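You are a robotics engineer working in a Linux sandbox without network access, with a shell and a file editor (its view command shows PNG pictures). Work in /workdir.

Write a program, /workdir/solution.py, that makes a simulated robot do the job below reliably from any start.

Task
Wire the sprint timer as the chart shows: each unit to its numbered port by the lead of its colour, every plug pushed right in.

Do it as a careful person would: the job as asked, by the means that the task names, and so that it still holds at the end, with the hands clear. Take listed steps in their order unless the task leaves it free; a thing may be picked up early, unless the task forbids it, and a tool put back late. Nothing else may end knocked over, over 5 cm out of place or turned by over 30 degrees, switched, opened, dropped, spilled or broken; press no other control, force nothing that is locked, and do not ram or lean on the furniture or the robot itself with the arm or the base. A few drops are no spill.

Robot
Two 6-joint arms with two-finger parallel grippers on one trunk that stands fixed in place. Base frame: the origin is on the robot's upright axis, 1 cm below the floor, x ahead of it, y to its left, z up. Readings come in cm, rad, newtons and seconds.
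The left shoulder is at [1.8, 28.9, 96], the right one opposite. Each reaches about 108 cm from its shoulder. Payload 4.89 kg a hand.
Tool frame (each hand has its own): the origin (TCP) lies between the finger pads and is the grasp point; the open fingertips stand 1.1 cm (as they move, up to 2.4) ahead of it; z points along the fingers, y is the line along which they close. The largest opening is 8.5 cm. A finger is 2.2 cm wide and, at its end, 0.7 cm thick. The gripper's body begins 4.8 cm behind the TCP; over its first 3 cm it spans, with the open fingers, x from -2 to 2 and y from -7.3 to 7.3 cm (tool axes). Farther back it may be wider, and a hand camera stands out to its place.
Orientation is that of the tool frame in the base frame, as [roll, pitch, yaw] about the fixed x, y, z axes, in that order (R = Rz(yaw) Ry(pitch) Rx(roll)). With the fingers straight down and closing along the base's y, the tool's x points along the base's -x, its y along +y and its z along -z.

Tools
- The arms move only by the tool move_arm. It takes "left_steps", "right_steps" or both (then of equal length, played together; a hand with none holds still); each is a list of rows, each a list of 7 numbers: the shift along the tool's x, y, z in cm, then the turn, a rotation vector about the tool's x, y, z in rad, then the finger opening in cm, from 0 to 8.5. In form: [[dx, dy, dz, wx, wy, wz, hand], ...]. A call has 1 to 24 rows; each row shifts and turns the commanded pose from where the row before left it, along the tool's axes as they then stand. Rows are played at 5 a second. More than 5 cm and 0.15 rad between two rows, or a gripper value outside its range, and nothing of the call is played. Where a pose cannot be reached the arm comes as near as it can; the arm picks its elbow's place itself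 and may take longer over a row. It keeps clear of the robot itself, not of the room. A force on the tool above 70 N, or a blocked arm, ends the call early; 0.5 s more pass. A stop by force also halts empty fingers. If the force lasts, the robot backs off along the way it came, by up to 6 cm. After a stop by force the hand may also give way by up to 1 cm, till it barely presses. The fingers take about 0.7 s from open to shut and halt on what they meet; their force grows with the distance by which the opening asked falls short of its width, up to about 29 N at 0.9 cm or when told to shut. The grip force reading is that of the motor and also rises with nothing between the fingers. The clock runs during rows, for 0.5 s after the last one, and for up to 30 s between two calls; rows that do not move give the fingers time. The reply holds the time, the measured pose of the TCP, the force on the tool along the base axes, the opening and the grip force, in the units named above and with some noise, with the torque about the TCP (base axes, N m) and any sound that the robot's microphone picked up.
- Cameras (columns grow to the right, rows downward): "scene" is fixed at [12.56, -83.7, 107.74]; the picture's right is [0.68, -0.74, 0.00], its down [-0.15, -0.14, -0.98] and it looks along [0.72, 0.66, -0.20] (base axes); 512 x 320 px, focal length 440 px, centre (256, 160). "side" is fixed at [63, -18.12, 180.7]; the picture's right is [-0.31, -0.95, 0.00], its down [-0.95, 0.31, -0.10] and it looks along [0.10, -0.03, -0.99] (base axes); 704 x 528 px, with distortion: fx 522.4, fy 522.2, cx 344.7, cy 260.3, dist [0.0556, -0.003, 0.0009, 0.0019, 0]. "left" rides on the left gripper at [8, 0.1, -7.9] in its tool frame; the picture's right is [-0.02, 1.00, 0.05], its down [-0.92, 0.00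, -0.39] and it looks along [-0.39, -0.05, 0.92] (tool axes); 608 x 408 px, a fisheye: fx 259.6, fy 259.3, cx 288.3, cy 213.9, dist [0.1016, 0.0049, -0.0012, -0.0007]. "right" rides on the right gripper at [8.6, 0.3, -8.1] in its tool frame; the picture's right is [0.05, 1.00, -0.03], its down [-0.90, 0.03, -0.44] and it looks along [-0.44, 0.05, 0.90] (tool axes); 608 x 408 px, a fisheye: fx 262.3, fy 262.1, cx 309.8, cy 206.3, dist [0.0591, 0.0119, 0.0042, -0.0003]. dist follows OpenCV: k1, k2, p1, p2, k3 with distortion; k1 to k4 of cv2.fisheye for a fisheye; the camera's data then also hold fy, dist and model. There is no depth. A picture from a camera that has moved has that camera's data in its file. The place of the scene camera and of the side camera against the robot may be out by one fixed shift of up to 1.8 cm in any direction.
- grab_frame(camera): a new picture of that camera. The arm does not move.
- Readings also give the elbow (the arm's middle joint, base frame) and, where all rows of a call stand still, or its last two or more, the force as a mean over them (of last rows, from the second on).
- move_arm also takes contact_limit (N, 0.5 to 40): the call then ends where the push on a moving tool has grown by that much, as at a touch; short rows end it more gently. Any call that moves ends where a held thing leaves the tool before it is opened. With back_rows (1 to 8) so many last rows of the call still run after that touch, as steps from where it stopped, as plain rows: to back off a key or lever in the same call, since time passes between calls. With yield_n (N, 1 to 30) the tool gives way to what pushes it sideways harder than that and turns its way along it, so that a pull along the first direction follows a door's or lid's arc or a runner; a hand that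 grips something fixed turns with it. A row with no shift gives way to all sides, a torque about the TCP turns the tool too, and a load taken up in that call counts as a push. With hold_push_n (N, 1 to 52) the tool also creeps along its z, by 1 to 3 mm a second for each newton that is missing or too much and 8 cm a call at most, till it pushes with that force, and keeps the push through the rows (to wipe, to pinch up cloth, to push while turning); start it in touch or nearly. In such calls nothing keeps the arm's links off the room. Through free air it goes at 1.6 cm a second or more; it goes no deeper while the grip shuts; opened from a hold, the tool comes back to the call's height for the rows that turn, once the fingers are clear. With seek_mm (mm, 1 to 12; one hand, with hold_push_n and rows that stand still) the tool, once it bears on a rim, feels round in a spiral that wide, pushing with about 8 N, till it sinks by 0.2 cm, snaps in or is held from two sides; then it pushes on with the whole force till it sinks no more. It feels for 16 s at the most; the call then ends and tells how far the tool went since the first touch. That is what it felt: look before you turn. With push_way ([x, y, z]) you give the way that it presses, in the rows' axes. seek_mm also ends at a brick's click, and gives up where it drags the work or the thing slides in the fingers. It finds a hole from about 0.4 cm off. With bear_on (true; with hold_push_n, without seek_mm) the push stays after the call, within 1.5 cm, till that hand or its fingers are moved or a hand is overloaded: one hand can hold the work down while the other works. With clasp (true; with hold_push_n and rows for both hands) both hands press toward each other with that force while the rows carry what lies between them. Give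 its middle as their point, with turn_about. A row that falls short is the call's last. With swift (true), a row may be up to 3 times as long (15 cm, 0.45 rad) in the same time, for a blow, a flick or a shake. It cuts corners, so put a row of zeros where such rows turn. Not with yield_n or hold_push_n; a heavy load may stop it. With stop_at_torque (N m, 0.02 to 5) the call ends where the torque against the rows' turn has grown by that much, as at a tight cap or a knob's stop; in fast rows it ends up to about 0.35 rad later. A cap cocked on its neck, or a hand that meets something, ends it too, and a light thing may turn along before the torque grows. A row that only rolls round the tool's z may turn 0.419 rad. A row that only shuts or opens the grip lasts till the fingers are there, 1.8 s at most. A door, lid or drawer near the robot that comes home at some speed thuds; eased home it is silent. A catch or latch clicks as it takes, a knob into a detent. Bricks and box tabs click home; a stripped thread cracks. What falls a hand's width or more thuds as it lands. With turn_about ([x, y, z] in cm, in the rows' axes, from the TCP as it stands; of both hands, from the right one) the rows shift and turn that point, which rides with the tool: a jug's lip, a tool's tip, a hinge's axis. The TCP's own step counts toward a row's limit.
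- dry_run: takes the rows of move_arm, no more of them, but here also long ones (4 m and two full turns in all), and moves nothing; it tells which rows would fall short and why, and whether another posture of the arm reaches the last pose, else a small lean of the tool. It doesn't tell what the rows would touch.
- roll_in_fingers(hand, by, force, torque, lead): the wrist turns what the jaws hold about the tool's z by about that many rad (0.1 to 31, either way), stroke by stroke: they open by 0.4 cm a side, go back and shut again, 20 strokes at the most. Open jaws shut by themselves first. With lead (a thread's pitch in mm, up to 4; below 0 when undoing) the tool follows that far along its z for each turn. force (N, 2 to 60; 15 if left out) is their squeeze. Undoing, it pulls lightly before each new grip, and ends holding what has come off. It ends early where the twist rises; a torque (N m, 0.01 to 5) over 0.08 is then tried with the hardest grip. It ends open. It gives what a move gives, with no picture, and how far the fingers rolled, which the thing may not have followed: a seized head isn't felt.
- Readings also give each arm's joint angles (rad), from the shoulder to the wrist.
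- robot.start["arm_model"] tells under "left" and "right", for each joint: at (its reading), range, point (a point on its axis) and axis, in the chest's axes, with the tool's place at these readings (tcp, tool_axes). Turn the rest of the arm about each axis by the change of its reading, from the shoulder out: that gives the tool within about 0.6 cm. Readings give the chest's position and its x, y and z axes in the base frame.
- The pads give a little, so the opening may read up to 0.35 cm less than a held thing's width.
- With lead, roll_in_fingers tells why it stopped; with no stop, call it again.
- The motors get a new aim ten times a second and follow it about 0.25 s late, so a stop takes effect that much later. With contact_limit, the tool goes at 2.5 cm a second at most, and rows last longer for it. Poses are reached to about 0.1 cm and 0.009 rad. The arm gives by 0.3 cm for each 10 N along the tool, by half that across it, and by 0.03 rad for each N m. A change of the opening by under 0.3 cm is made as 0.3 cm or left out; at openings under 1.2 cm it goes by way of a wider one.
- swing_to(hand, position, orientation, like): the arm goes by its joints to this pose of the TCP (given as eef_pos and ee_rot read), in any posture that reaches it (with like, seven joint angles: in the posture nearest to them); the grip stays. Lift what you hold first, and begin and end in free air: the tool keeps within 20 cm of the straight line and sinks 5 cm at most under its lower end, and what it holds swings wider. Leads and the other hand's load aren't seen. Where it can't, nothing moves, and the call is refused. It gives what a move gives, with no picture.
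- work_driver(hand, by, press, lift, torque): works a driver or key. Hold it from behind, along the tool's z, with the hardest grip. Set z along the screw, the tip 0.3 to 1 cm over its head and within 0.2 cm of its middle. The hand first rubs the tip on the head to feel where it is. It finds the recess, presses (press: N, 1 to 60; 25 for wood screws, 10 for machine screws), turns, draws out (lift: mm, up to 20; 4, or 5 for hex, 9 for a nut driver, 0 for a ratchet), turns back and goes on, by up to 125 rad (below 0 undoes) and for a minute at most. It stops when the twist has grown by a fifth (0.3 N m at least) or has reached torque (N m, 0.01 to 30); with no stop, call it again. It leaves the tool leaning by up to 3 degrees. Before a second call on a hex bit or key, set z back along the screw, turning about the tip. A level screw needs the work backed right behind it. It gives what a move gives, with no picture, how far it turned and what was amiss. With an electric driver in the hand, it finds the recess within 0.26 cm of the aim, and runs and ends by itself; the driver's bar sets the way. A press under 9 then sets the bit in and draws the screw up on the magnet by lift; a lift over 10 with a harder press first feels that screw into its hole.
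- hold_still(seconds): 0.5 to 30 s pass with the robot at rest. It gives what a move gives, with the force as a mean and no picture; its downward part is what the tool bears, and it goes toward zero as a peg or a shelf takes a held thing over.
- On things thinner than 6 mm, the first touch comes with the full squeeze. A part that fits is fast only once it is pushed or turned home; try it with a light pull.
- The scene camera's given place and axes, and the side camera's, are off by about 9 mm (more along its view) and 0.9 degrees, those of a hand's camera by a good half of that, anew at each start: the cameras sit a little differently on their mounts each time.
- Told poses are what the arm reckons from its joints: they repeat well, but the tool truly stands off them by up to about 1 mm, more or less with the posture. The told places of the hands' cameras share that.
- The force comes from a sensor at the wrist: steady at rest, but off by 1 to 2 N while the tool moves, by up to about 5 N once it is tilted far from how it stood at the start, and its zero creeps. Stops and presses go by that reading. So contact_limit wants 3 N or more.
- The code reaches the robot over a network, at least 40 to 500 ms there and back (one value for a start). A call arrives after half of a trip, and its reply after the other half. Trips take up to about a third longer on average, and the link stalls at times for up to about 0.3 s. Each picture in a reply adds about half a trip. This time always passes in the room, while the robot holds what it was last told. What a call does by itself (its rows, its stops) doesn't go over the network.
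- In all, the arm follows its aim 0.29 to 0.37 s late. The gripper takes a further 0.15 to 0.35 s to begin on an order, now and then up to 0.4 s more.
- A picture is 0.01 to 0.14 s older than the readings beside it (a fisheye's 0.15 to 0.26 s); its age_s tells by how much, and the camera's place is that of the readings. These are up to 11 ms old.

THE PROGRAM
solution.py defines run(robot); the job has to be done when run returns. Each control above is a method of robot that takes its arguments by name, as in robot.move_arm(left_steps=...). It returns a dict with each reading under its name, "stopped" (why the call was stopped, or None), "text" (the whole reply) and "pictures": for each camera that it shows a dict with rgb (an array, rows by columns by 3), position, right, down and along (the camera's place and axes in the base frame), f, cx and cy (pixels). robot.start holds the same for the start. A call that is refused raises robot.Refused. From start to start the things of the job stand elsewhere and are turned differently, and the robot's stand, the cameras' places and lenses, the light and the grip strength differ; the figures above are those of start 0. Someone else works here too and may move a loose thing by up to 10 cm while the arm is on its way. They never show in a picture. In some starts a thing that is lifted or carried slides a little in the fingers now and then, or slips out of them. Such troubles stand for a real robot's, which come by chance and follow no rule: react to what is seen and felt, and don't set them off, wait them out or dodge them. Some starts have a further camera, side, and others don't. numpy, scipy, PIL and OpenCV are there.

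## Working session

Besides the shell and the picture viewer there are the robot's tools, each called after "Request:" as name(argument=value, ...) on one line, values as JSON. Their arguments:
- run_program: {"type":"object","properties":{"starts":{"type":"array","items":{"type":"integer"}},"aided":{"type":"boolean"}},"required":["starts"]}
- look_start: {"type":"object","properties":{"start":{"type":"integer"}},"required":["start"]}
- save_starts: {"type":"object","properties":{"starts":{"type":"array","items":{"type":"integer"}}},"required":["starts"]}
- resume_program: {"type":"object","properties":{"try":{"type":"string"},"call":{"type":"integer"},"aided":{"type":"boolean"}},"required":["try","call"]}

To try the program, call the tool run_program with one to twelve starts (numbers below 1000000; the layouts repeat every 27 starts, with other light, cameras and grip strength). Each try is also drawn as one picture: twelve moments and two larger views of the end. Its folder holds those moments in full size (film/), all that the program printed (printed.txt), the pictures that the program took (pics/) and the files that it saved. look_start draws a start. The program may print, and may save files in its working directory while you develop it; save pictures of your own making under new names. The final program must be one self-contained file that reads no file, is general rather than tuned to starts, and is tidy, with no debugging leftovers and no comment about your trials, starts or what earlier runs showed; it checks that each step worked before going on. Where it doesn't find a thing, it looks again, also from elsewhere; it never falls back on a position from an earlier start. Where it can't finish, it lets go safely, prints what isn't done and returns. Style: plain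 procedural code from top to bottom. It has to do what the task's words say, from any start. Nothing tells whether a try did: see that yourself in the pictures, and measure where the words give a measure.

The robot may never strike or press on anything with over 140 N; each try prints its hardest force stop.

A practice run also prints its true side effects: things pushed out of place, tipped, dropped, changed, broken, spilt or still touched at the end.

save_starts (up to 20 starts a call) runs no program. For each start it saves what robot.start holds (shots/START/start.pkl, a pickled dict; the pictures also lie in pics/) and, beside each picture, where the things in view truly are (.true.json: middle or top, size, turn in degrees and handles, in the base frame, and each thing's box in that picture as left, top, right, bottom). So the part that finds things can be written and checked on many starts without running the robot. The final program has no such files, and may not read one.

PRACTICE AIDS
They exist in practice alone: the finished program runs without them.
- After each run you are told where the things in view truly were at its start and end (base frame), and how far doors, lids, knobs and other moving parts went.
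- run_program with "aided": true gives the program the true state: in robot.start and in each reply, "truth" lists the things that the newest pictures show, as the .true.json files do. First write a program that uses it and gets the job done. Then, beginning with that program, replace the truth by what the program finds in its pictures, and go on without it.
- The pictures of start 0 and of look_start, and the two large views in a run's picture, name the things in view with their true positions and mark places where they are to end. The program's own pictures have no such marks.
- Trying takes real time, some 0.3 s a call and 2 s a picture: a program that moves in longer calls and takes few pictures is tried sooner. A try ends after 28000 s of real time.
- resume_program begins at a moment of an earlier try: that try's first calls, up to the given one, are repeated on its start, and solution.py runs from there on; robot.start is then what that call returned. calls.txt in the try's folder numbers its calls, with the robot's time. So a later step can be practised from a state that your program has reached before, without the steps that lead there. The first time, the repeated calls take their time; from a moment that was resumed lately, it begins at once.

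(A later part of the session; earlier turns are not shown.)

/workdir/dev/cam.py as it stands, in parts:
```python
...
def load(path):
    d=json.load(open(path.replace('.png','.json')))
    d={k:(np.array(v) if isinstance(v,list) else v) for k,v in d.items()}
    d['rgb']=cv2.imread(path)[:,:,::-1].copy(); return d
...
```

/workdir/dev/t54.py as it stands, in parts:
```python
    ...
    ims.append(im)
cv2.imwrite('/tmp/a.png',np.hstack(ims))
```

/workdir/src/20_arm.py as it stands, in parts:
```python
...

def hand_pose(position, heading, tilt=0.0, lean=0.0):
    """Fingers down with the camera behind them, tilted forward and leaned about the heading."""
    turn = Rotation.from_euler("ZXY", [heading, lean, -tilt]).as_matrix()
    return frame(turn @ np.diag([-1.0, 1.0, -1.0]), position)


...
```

Request:
run_program(starts=[598,595,597,599,602,603,605,606,607,608,609,610])

```text
start 598: the program ran to its end; ended at 3079 s after 1019 calls; force stops 0; side effects: none; picture: runs/040_start598/film.png
truly, at the start (base frame, cm): green lead middle [51.1, -9.7, 71.6]; green plug middle [50.9, 7.3, 74.6], turned -14.0 degrees; green plug middle [54.9, 6.3, 74.6], turned -12.0 degrees; red lead middle [52.8, 46.0, 74.4]; red plug middle [55.6, 28.6, 74.6], turned -166.0 degrees; red plug middle [59.8, 30.1, 74.6], turned -162.0 degrees; yellow lead middle [51.4, 46.9, 74.5]; yellow plug middle [47.5, 30.0, 74.6], turned 173.0 degrees; yellow plug middle [51.5, 29.4, 74.6], turned 174.0 degrees; white lead middle [77.6, -6.5, 74.1]; white plug middle [71.0, 9.6, 74.6], turned 16.0 degrees; white plug middle [74.9, 10.7, 74.6], turned 16.0 degrees; blue lead middle [57.6, 44.4, 74.3]; blue plug middle [66.6, 29.0, 74.6], turned -146.0 degrees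; blue plug middle [69.5, 32.2, 74.6], turned -142.0 degrees; orange lead middle [63.7, -17.6, 74.1]
truly, at the end (base frame, cm): green lead middle [64.1, 35.4, 75.9]; green plug middle [67.9, 56.5, 77.9], turned -81.0 degrees; green plug middle [74.6, 26.4, 77.9], turned -77.0 degrees; red lead middle [66.1, 31.7, 77.8]; red plug middle [73.7, 30.7, 77.9], turned -77.0 degrees; red plug middle [69.9, 47.3, 77.9], turned -77.0 degrees; yellow lead middle [66.6, 22.8, 76.0]; yellow plug middle [76.5, 17.8, 77.9], turned -77.0 degrees; yellow plug middle [72.0, 38.0, 77.9], turned -78.0 degrees; white lead middle [63.8, 6.8, 76.3]; white plug middle [80.1, 1.9, 77.9], turned -78.0 degrees; white plug middle [78.5, 9.2, 77.9], turned 103.0 degrees; blue lead middle [71.5, 12.3, 77.1]; blue plug middle [82.1, -7.4, 77.9], turned -78.0 degrees; blue plug middle [77.5, 13.5, 77.9], turned -78.0 degrees; orange lead middle [66.0, -1.2, 75.5]
All plugs are home.

start 595: the program ran to its end; ended at 1777 s after 631 calls; force stops 0; side effects: none; picture: runs/040_start595/film.png
truly, at the start (base frame, cm): green lead middle [37.0, -51.5, 73.8]; green plug middle [42.6, -35.0, 74.4], turned -27.0 degrees; green plug middle [46.2, -36.8, 74.4], turned -27.0 degrees; red lead middle [63.4, 2.8, 74.1]; red plug middle [57.9, -13.5, 74.4], turned 166.0 degrees; red plug middle [61.8, -14.7, 74.4], turned 166.0 degrees; yellow lead middle [59.3, -10.8, 74.0]; yellow plug middle [47.0, -23.0, 74.4], turned 142.0 degrees; yellow plug middle [50.1, -25.7, 74.4], turned 142.0 degrees; white lead middle [55.0, -46.3, 74.0]; white plug middle [63.5, -31.1, 74.4], turned -36.0 degrees; white plug middle [66.9, -33.5, 74.4], turned -36.0 degrees; blue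 lead middle [76.0, 5.8, 74.0]; blue plug middle [70.2, -10.7, 74.4], turned 167.0 degrees; blue plug middle [74.1, -11.6, 74.4], turned 167.0 degrees; orange lead middle [52.1, -42.3, 74.2]
truly, at the end (base frame, cm): green lead middle [63.5, -1.6, 75.1]; green plug middle [81.7, 9.4, 77.7], turned -104.0 degrees; green plug middle [74.3, -20.6, 77.7], turned -104.0 degrees; red lead middle [64.6, -12.1, 75.9]; red plug middle [79.5, 0.2, 77.7], turned -104.0 degrees; red plug middle [75.3, -16.3, 77.7], turned -104.0 degrees; yellow lead middle [62.3, -14.8, 75.3]; yellow plug middle [77.2, -9.0, 77.7], turned -104.0 degrees; yellow plug middle [72.1, -29.1, 77.7], turned -104.0 degrees; white lead middle [53.6, -40.8, 75.0]; white plug middle [68.2, -44.9, 77.7], turned -104.0 degrees; white plug middle [70.1, -37.6, 77.7], turned -104.0 degrees; blue lead middle [61.5, -33.5, 76.3]; blue plug middle [71.1, -33.4, 77.7], turned -104.0 degrees; blue plug middle [66.0, -54.1, 77.7], turned -104.0 degrees; orange lead middle [56.0, -41.1, 75.3]
All plugs are home.

start 597: the program ran to its end; ended at 1856 s after 724 calls; force stops 0; side effects: none; picture: runs/040_start597/film.png
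truly, at the start (base frame, cm): green lead middle [54.3, -27.1, 74.2]; green plug middle [55.4, -9.7, 74.7], turned -10.0 degrees; green plug middle [59.4, -10.5, 74.7], turned -10.0 degrees; red lead middle [65.4, 27.2, 74.2]; red plug middle [65.7, 9.8, 74.7], turned -172.0 degrees; red plug middle [69.7, 10.3, 74.7], turned -172.0 degrees; yellow lead middle [63.0, 14.7, 74.2]; yellow plug middle [63.7, 0.3, 74.7], turned 151.0 degrees; yellow plug middle [67.2, -1.6, 74.7], turned 151.0 degrees; white lead middle [75.6, -26.0, 74.2]; white plug middle [73.5, -9.4, 74.7], turned 13.0 degrees; white plug middle [77.5, -8.5, 74.7], turned 13.0 degrees; blue lead middle [78.4, 23.2, 74.2]; blue plug middle [76.2, 6.7, 74.7], turned 164.0 degrees; blue plug middle [80.0, 5.6, 74.7], turned 164.0 degrees; orange lead middle [64.8, -36.3, 74.2]
truly, at the end (base frame, cm): green lead middle [69.2, 20.1, 75.5]; green plug middle [84.2, 34.1, 77.9], turned -92.0 degrees; green plug middle [83.1, 3.3, 78.0], turned -92.0 degrees; red lead middle [67.0, 17.1, 75.4]; red plug middle [83.2, 7.7, 78.0], turned -92.0 degrees; red plug middle [83.8, 24.6, 78.0], turned -92.0 degrees; yellow lead middle [68.2, 1.7, 75.7]; yellow plug middle [82.7, -5.6, 77.9], turned -92.0 degrees; yellow plug middle [83.5, 15.1, 77.9], turned -92.0 degrees; white lead middle [66.2, -17.4, 76.3]; white plug middle [82.3, -14.3, 77.9], turned -93.0 degrees; white plug middle [82.1, -21.8, 77.9], turned 88.0 degrees; blue lead middle [76.8, -18.2, 76.9]; blue plug middle [82.5, -9.9, 78.0], turned -92.0 degrees; blue plug middle [81.7, -31.3, 78.0], turned -93.0 degrees; orange lead middle [69.3, -20.5, 75.4]
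All plugs are home.

start 599: the program ran to its end; ended at 1667 s after 629 calls; force stops 0; side effects: none; picture: runs/040_start599/film.png
truly, at the start (base frame, cm): green lead middle [65.6, -18.5, 74.8]; green plug middle [58.8, -2.5, 75.3], turned 16.0 degrees; green plug middle [62.7, -1.3, 75.3], turned 16.0 degrees; red lead middle [63.6, 37.1, 74.8]; red plug middle [63.7, 19.7, 75.3], turned -173.0 degrees; red plug middle [67.7, 20.2, 75.3], turned -173.0 degrees; yellow lead middle [57.3, 33.0, 74.8]; yellow plug middle [54.9, 15.7, 75.3], turned 179.0 degrees; yellow plug middle [58.9, 15.6, 75.3], turned 179.0 degrees; white lead middle [83.0, -25.2, 74.8]; white plug middle [77.7, -9.9, 75.3], turned 31.0 degrees; white plug middle [81.2, -7.8, 75.3], turned 31.0 degrees; blue lead middle [72.6, 37.5, 74.8]; blue plug middle [74.6, 20.2, 75.3], turned -167.0 degrees; blue plug middle [78.5, 21.1, 75.3], turned -167.0 degrees; orange lead middle [79.8, -27.8, 74.9]
truly, at the end (base frame, cm): green lead middle [67.3, 23.6, 76.2]; green plug middle [79.7, 43.0, 78.6], turned -84.0 degrees; green plug middle [82.9, 12.3, 78.6], turned -84.0 degrees; red lead middle [65.1, 23.6, 76.0]; red plug middle [82.5, 16.7, 78.6], turned -84.0 degrees; red plug middle [80.7, 33.6, 78.6], turned -84.0 degrees; yellow lead middle [69.6, 19.1, 76.3]; yellow plug middle [83.9, 3.6, 78.6], turned -84.0 degrees; yellow plug middle [81.6, 24.1, 78.6], turned -84.0 degrees; white lead middle [81.4, -19.8, 76.0]; white plug middle [85.7, -12.7, 78.6], turned -84.0 degrees; white plug middle [84.9, -5.2, 78.6], turned -84.0 degrees; blue lead middle [76.1, -3.8, 77.2]; blue plug middle [84.3, -0.8, 78.6], turned -84.0 degrees; blue plug middle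 [86.7, -22.1, 78.6], turned -84.0 degrees; orange lead middle [75.8, -9.4, 76.7]
All plugs are home.

start 602: the program ran to its end; ended at 1994 s after 705 calls; force stops 0; side effects: none; picture: runs/040_start602/film.png
truly, at the start (base frame, cm): green lead middle [50.4, -36.2, 75.2]; green plug middle [53.5, -19.0, 75.6], turned -17.0 degrees; green plug middle [57.4, -20.2, 75.6], turned -17.0 degrees; red lead middle [67.4, 17.8, 75.2]; red plug middle [64.0, 0.7, 75.6], turned 176.0 degrees; red plug middle [68.0, 0.4, 75.6], turned 176.0 degrees; yellow lead middle [60.9, 16.2, 75.2]; yellow plug middle [55.5, -0.3, 75.6], turned 169.0 degrees; yellow plug middle [59.4, -1.1, 75.6], turned 169.0 degrees; white lead middle [66.7, -47.1, 75.2]; white plug middle [68.1, -29.7, 75.6], turned -11.0 degrees; white plug middle [72.1, -30.5, 75.6], turned -11.0 degrees; blue lead middle [78.5, 1.1, 75.2]; blue plug middle [70.3, -12.7, 75.6], turned 134.0 degrees; blue plug middle [73.0, -15.5, 75.6], turned 134.0 degrees; orange lead middle [61.9, -39.4, 75.2]
truly, at the end (base frame, cm): green lead middle [67.8, 7.0, 76.5]; green plug middle [84.4, 20.6, 78.9], turned -97.0 degrees; green plug middle [80.3, -10.0, 78.9], turned -98.0 degrees; red lead middle [65.8, 6.0, 76.2]; red plug middle [80.9, -5.7, 78.9], turned -98.0 degrees; red plug middle [83.1, 11.2, 78.9], turned -97.0 degrees; yellow lead middle [65.7, -4.2, 76.8]; yellow plug middle [79.2, -18.8, 78.9], turned -98.0 degrees; yellow plug middle [81.9, 1.7, 78.9], turned -97.0 degrees; white lead middle [69.9, -39.2, 76.1]; white plug middle [77.1, -34.9, 78.9], turned -98.0 degrees; white plug middle [78.0, -27.5, 78.9], turned -97.0 degrees; blue lead middle [61.6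, -30.1, 76.2]; blue plug middle [75.8, -44.3, 78.9], turned -98.0 degrees; blue plug middle [78.5, -23.1, 78.9], turned -98.0 degrees; orange lead middle [68.3, -36.4, 77.3]
All plugs are home.

start 603: the program ran to its end; ended at 1534 s after 573 calls; force stops 0; side effects: none; picture: runs/040_start603/film.png
truly, at the start (base frame, cm): green lead middle [43.1, -34.0, 68.8]; green plug middle [49.9, -20.0, 74.7], turned 145.0 degrees; green plug middle [52.4, -23.1, 74.7], turned 140.0 degrees; red lead middle [64.3, 26.9, 74.4]; red plug middle [60.9, 10.8, 74.6], turned -178.0 degrees; red plug middle [64.7, 8.8, 74.6], turned 174.0 degrees; yellow lead middle [59.8, 18.7, 74.3]; yellow plug middle [50.8, 3.7, 74.6], turned 158.0 degrees; yellow plug middle [54.5, 2.1, 74.6], turned 154.0 degrees; white lead middle [70.2, -27.8, 74.2]; white plug middle [70.2, -10.3, 74.6], turned -7.0 degrees; white plug middle [74.2, -10.8, 74.6], turned -7.0 degrees; blue lead middle [68.6, 13.4, 74.2]; blue plug middle [61.2, -2.3, 74.6], turned 160.0 degrees; blue plug middle [64.8, -3.6, 74.6], turned 160.0 degrees; orange lead middle [58.9, -31.0, 74.2]
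truly, at the end (base frame, cm): green lead middle [68.4, 12.7, 77.3]; green plug middle [78.4, 29.9, 77.9], turned 88.0 degrees; green plug middle [77.2, -1.0, 77.9], turned 86.0 degrees; red lead middle [62.9, 10.8, 75.5]; red plug middle [78.0, 20.4, 77.9], turned -92.0 degrees; red plug middle [77.3, 3.4, 77.9], turned -93.0 degrees; yellow lead middle [61.0, 1.7, 75.3]; yellow plug middle [76.8, -9.8, 77.9], turned -92.0 degrees; yellow plug middle [77.5, 10.9, 77.9], turned -92.0 degrees; white lead middle [64.7, -29.5, 75.2]; white plug middle [76.2, -26.1, 77.9], turned -92.0 degrees; white plug middle [76.3, -18.6, 77.9], turned -92.0 degrees; blue lead middle [59.9, -24.5, 75.6]; blue plug middle [75.7, -35.5, 77.9], turned -92.0 degrees; blue plug middle [76.6, -14.2, 78.0], turned -92.0 degrees; orange lead middle [61.6, -24.9, 75.3]
All plugs are home.

start 605: the program ran to its end; ended at 1597 s after 616 calls; force stops 0; side effects: none; picture: runs/040_start605/film.png
truly, at the start (base frame, cm): green lead middle [69.3, -30.3, 74.6]; green plug middle [65.5, -13.3, 75.0], turned 6.0 degrees; green plug middle [69.6, -12.9, 75.0], turned 6.0 degrees; red lead middle [65.1, 37.1, 74.6]; red plug middle [67.5, 19.9, 75.0], turned -166.0 degrees; red plug middle [71.4, 20.9, 75.0], turned -165.0 degrees; yellow lead middle [63.5, 23.8, 74.7]; yellow plug middle [60.3, 8.2, 75.0], turned -176.0 degrees; yellow plug middle [63.5, 5.2, 75.0], turned 173.0 degrees; white lead middle [82.5, -29.7, 74.6]; white plug middle [79.0, -12.6, 75.0], turned 5.0 degrees; white plug middle [83.0, -12.3, 75.0], turned 5.0 degrees; blue lead middle [75.4, 21.8, 74.6]; blue plug middle [76.5, 4.4, 75.0], turned -170.0 degrees; blue plug middle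 [80.4, 5.1, 75.0], turned -170.0 degrees; orange lead middle [70.6, -21.5, 74.6]
truly, at the end (base frame, cm): green lead middle [74.4, 21.0, 76.8]; green plug middle [84.7, 11.0, 78.3], turned -88.0 degrees; green plug middle [83.5, 41.9, 78.3], turned -88.0 degrees; red lead middle [70.6, 21.4, 76.0]; red plug middle [84.5, 15.4, 78.3], turned -88.0 degrees; red plug middle [83.8, 32.4, 78.3], turned -88.0 degrees; yellow lead middle [68.9, 14.9, 75.7]; yellow plug middle [85.0, 2.2, 78.3], turned -88.0 degrees; yellow plug middle [84.1, 22.9, 78.3], turned -88.0 degrees; white lead middle [70.1, -15.4, 75.8]; white plug middle [85.4, -6.6, 78.3], turned -88.0 degrees; white plug middle [85.6, -14.1, 78.3], turned -88.0 degrees; blue lead middle [72.1, -13.6, 76.5]; blue plug middle [85.9, -23.6, 78.3], turned -88.0 degrees; blue plug middle [85.2, -2.2, 78.3], turned -88.0 degrees; orange lead middle [76.3, -9.1, 77.2]
All plugs are home.

start 606: the program ran to its end; ended at 1531 s after 580 calls; force stops 0; side effects: none; picture: runs/040_start606/film.png
truly, at the start (base frame, cm): green lead middle [55.9, -25.8, 74.0]; green plug middle [55.4, -8.3, 74.3], turned -6.0 degrees; green plug middle [59.3, -8.7, 74.3], turned -5.0 degrees; red lead middle [64.8, 27.2, 73.9]; red plug middle [63.4, 9.8, 74.3], turned -178.0 degrees; red plug middle [67.4, 9.9, 74.3], turned -178.0 degrees; yellow lead middle [53.0, 28.6, 73.9]; yellow plug middle [55.0, 11.3, 74.3], turned -167.0 degrees; yellow plug middle [58.9, 12.2, 74.3], turned -167.0 degrees; white lead middle [76.3, -17.4, 73.9]; white plug middle [73.2, -0.3, 74.3], turned 3.0 degrees; white plug middle [77.2, 0.0, 74.3], turned 3.0 degrees; blue lead middle [75.4, 28.9,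 73.9]; blue plug middle [72.2, 13.0, 74.3], turned 156.0 degrees; blue plug middle [75.8, 11.4, 74.3], turned 156.0 degrees; orange lead middle [60.2, -17.5, 73.9]
truly, at the end (base frame, cm): green lead middle [68.1, 25.7, 75.4]; green plug middle [79.7, 39.0, 77.6], turned -89.0 degrees; green plug middle [80.4, 8.1, 77.6], turned -89.0 degrees; red lead middle [65.6, 23.3, 75.0]; red plug middle [80.2, 12.5, 77.6], turned -89.0 degrees; red plug middle [79.9, 29.5, 77.6], turned -88.0 degrees; yellow lead middle [65.6, 13.5, 75.0]; yellow plug middle [80.7, -0.7, 77.6], turned -89.0 degrees; yellow plug middle [80.1, 20.0, 77.6], turned -89.0 degrees; white lead middle [67.3, -19.4, 75.2]; white plug middle [81.1, -17.0, 77.6], turned -89.0 degrees; white plug middle [80.9, -9.5, 77.6], turned -88.0 degrees; blue lead middle [64.8, -16.4, 75.1]; blue plug middle [81.3, -26.5, 77.6], turned -89.0 degrees; blue plug middle [80.7, -5.1, 77.6], turned -89.0 degrees; orange lead middle [66.1, -17.7, 75.1]
All plugs are home.

start 607: the program ran to its end; ended at 1579 s after 641 calls; force stops 0; side effects: none; picture: runs/040_start607/film.png
truly, at the start (base frame, cm): green lead middle [60.3, -30.8, 73.7]; green plug middle [57.5, -13.6, 74.1], turned 3.0 degrees; green plug middle [61.5, -13.4, 74.1], turned 3.0 degrees; red lead middle [69.0, 21.6, 73.7]; red plug middle [68.2, 4.2, 74.1], turned -176.0 degrees; red plug middle [72.2, 4.4, 74.1], turned -176.0 degrees; yellow lead middle [61.7, 25.5, 73.7]; yellow plug middle [58.0, 8.4, 74.1], turned 174.0 degrees; yellow plug middle [61.9, 8.0, 74.1], turned 174.0 degrees; white lead middle [78.1, -23.7, 73.7]; white plug middle [77.9, -6.3, 74.1], turned -6.0 degrees; white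 plug middle [82.0, -6.7, 74.1], turned -6.0 degrees; blue lead middle [80.4, 22.3, 73.7]; blue plug middle [78.2, 5.6, 74.1], turned 167.0 degrees; blue plug middle [82.0, 4.7, 74.1], turned 167.0 degrees; orange lead middle [65.8, -22.4, 73.7]
truly, at the end (base frame, cm): green lead middle [74.5, 21.6, 74.9]; green plug middle [87.1, 33.2, 77.4], turned -94.0 degrees; green plug middle [85.2, 2.4, 77.4], turned -94.0 degrees; red lead middle [71.1, 18.0, 74.7]; red plug middle [85.4, 6.8, 77.4], turned -93.0 degrees; red plug middle [86.5, 23.7, 77.4], turned -93.0 degrees; yellow lead middle [70.7, 8.9, 74.8]; yellow plug middle [84.6, -6.4, 77.4], turned -94.0 degrees; yellow plug middle [85.8, 14.3, 77.4], turned -94.0 degrees; white lead middle [72.3, -26.4, 74.6]; white plug middle [83.6, -22.7, 77.4], turned -93.0 degrees; white plug middle [84.1, -15.2, 77.4], turned -94.0 degrees; blue lead middle [76.5, -15.3, 75.1]; blue plug middle [84.4, -10.8, 77.4], turned -93.0 degrees; blue plug middle [83.1, -32.2, 77.4], turned -94.0 degrees; orange lead middle [70.2, -21.0, 75.2]
All plugs are home.

start 608: the program ran to its end; ended at 1584 s after 555 calls; force stops 0; side effects: none; picture: runs/040_start608/film.png
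truly, at the start (base frame, cm): green lead middle [61.1, -23.0, 74.0]; green plug middle [58.0, -5.1, 74.4], turned 8.0 degrees; green plug middle [62.2, -6.5, 74.4], turned 5.0 degrees; red lead middle [71.8, 23.2, 74.1]; red plug middle [66.6, 6.9, 74.4], turned 161.0 degrees; red plug middle [70.3, 5.5, 74.4], turned 172.0 degrees; yellow lead middle [69.5, 25.6, 74.0]; yellow plug middle [58.4, 12.0, 74.4], turned 148.0 degrees; yellow plug middle [62.0, 10.0, 74.4], turned 148.0 degrees; white lead middle [67.7, -26.9, 74.0]; white plug middle [75.1, -10.7, 74.4], turned -24.0 degrees; white plug middle [78.3, -13.7, 74.4], turned -31.0 degrees; blue lead middle [82.0, 27.2, 73.9]; blue plug middle [78.1, 10.2, 74.4], turned 174.0 degrees; blue plug middle [82.0, 9.8, 74.4], turned 174.0 degrees; orange lead middle [68.4, -35.2, 74.1]
truly, at the end (base frame, cm): green lead middle [72.7, 15.2, 76.1]; green plug middle [83.9, 4.4, 77.7], turned 86.0 degrees; green plug middle [85.6, 35.3, 77.7], turned -93.0 degrees; red lead middle [69.5, 16.7, 75.1]; red plug middle [85.1, 25.8, 77.7], turned 87.0 degrees; red plug middle [84.2, 8.8, 77.7], turned 87.0 degrees; yellow lead middle [68.8, 9.6, 75.1]; yellow plug middle [83.5, -4.3, 77.7], turned -93.0 degrees; yellow plug middle [84.6, 16.3, 77.7], turned -93.0 degrees; white lead middle [70.9, -10.7, 75.5]; white plug middle [82.6, -20.6, 77.7], turned -93.0 degrees; white plug middle [82.9, -13.1, 77.7], turned -93.0 degrees; blue lead middle [70.1, -15.5, 75.4]; blue plug middle [83.2, -8.7, 77.7], turned -93.0 degrees; blue plug middle [82.1, -30.1, 77.7], turned -93.0 degrees; orange lead middle [68.5, -20.1, 75.1]
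All plugs are home.

start 609: the program ran to its end; ended at 1463 s after 553 calls; force stops 0; side effects: none; picture: runs/040_start609/film.png
truly, at the start (base frame, cm): green lead middle [66.8, -27.7, 75.2]; green plug middle [62.1, -10.9, 75.6], turned 9.0 degrees; green plug middle [66.1, -10.3, 75.6], turned 9.0 degrees; red lead middle [75.9, 16.1, 75.2]; red plug middle [70.4, -0.5, 75.6], turned 168.0 degrees; red plug middle [74.4, -1.3, 75.6], turned 168.0 degrees; yellow lead middle [68.0, 21.1, 75.2]; yellow plug middle [61.3, 5.0, 75.6], turned 164.0 degrees; yellow plug middle [65.2, 3.9, 75.6], turned 164.0 degrees; white lead middle [79.1, -30.7, 75.2]; white plug middle [80.8, -13.4, 75.6], turned -12.0 degrees; white plug middle [84.8, -14.2, 75.6], turned -12.0 degrees; blue lead middle [85.3, 15.4, 75.1]; blue plug middle [80.7, -1.1, 75.6], turned 166.0 degrees; blue plug middle [84.5, -2.1, 75.6], turned 166.0 degrees; orange lead middle [70.1, -42.2, 75.2]
truly, at the end (base frame, cm): green lead middle [78.3, 11.1, 76.8]; green plug middle [89.6, 29.1, 78.9], turned -93.0 degrees; green plug middle [88.0, -1.7, 78.9], turned -93.0 degrees; red lead middle [74.7, 14.3, 76.1]; red plug middle [88.2, 2.7, 78.9], turned -93.0 degrees; red plug middle [89.1, 19.6, 78.9], turned -93.0 degrees; yellow lead middle [76.2, 6.5, 76.5]; yellow plug middle [87.5, -10.5, 78.9], turned -93.0 degrees; yellow plug middle [88.6, 10.2, 78.9], turned -93.0 degrees; white lead middle [73.5, -28.4, 76.5]; white plug middle [86.7, -26.8, 78.9], turned -93.0 degrees; white plug middle [87.1, -19.3, 78.9], turned -93.0 degrees; blue lead middle [71.8, -28.8, 76.2]; blue plug middle [86.3, -36.3, 78.9], turned -93.0 degrees; blue plug middle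 [87.3, -14.9, 78.9], turned -93.0 degrees; orange lead middle [71.7, -25.4, 76.3]
All plugs are home.

start 610: the program ran to its end; ended at 1556 s after 579 calls; force stops 0; side effects: none; picture: runs/040_start610/film.png
truly, at the start (base frame, cm): green lead middle [64.6, -1.2, 73.5]; green plug middle [58.3, 14.3, 73.9], turned 4.0 degrees; green plug middle [61.7, 16.4, 73.9], turned 18.0 degrees; red lead middle [61.5, 54.3, 73.6]; red plug middle [61.0, 37.0, 73.9], turned -179.0 degrees; red plug middle [66.6, 37.3, 73.9], turned -172.0 degrees; yellow lead middle [60.6, 42.5, 73.5]; yellow plug middle [56.2, 25.5, 73.9], turned 175.0 degrees; yellow plug middle [60.0, 25.3, 73.9], turned 172.0 degrees; white lead middle [81.4, 6.7, 73.5]; white plug middle [75.3, 23.0, 73.9], turned 14.0 degrees; white plug middle [79.3, 24.0, 73.9], turned 14.0 degrees; blue lead middle [72.4, 49.2, 73.5]; blue plug middle [72.6, 31.8, 73.9], turned -173.0 degrees; blue plug middle [76.6, 32.3, 73.9], turned -173.0 degrees; orange lead middle [67.0, -8.4, 73.6]
truly, at the end (base frame, cm): green lead middle [65.8, 42.4, 74.9]; green plug middle [71.7, 65.2, 77.2], turned -77.0 degrees; green plug middle [78.8, 35.1, 77.2], turned -76.0 degrees; red lead middle [61.3, 44.4, 74.7]; red plug middle [77.8, 39.4, 77.2], turned -77.0 degrees; red plug middle [73.9, 56.0, 77.2], turned -77.0 degrees; yellow lead middle [63.2, 37.3, 74.8]; yellow plug middle [80.8, 26.6, 77.2], turned -77.0 degrees; yellow plug middle [76.1, 46.7, 77.2], turned -77.0 degrees; white lead middle [76.5, 4.5, 74.9]; white plug middle [82.8, 18.0, 77.2], turned -76.0 degrees; white plug middle [84.5, 10.7, 77.2], turned -77.0 degrees; blue lead middle [71.3, 12.5, 74.7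]; blue plug middle [81.8, 22.3, 77.2], turned -77.0 degrees; blue plug middle [86.7, 1.5, 77.2], turned -77.0 degrees; orange lead middle [72.6, 14.7, 74.8]
All plugs are home.
```

```bash
cd /workdir && cat > dev/fin.py <<'E'
# last close-up of each socket: fin.py run starts...
import cv2,glob,os,sys,json,numpy as np
rows=[]
for s in sys.argv[2:]:
    fs=sorted(glob.glob(f'/workdir/runs/{sys.argv[1]}_start{s}/pics/*t.png'),key=lambda f:-int(os.path.basename(f).split('_')[0]))
    got=[]
    for f in fs:
        d=json.load(open(f[:-3]+'json')); p=np.array(d['position'])
        if len(got)<12 and all(abs(p[1]-q[1])>3 for q,_,_ in got): got.append((p,f,d))
    ims=[]
    for p,f,d in sorted(got,key=lambda g:-g[0][1]):
        im=cv2.imread(f); x,y=int(d['cx']),int(d['cy']); ims.append(im[y-75:y+35,x-42:x+42][::-1,::-1])
    r=np.clip(np.hstack(ims)*1.3,0,255).astype(np.uint8); cv2.putText(r,s,(2,106),0,0.5,(0,255,255),1); rows.append(r)
cv2.imwrite('/tmp/a.png',np.vstack(rows))
E
python dev/fin.py 040 598 595 597 599 602 603 605 606 607 608 609 610
```

```text
(no output)
```

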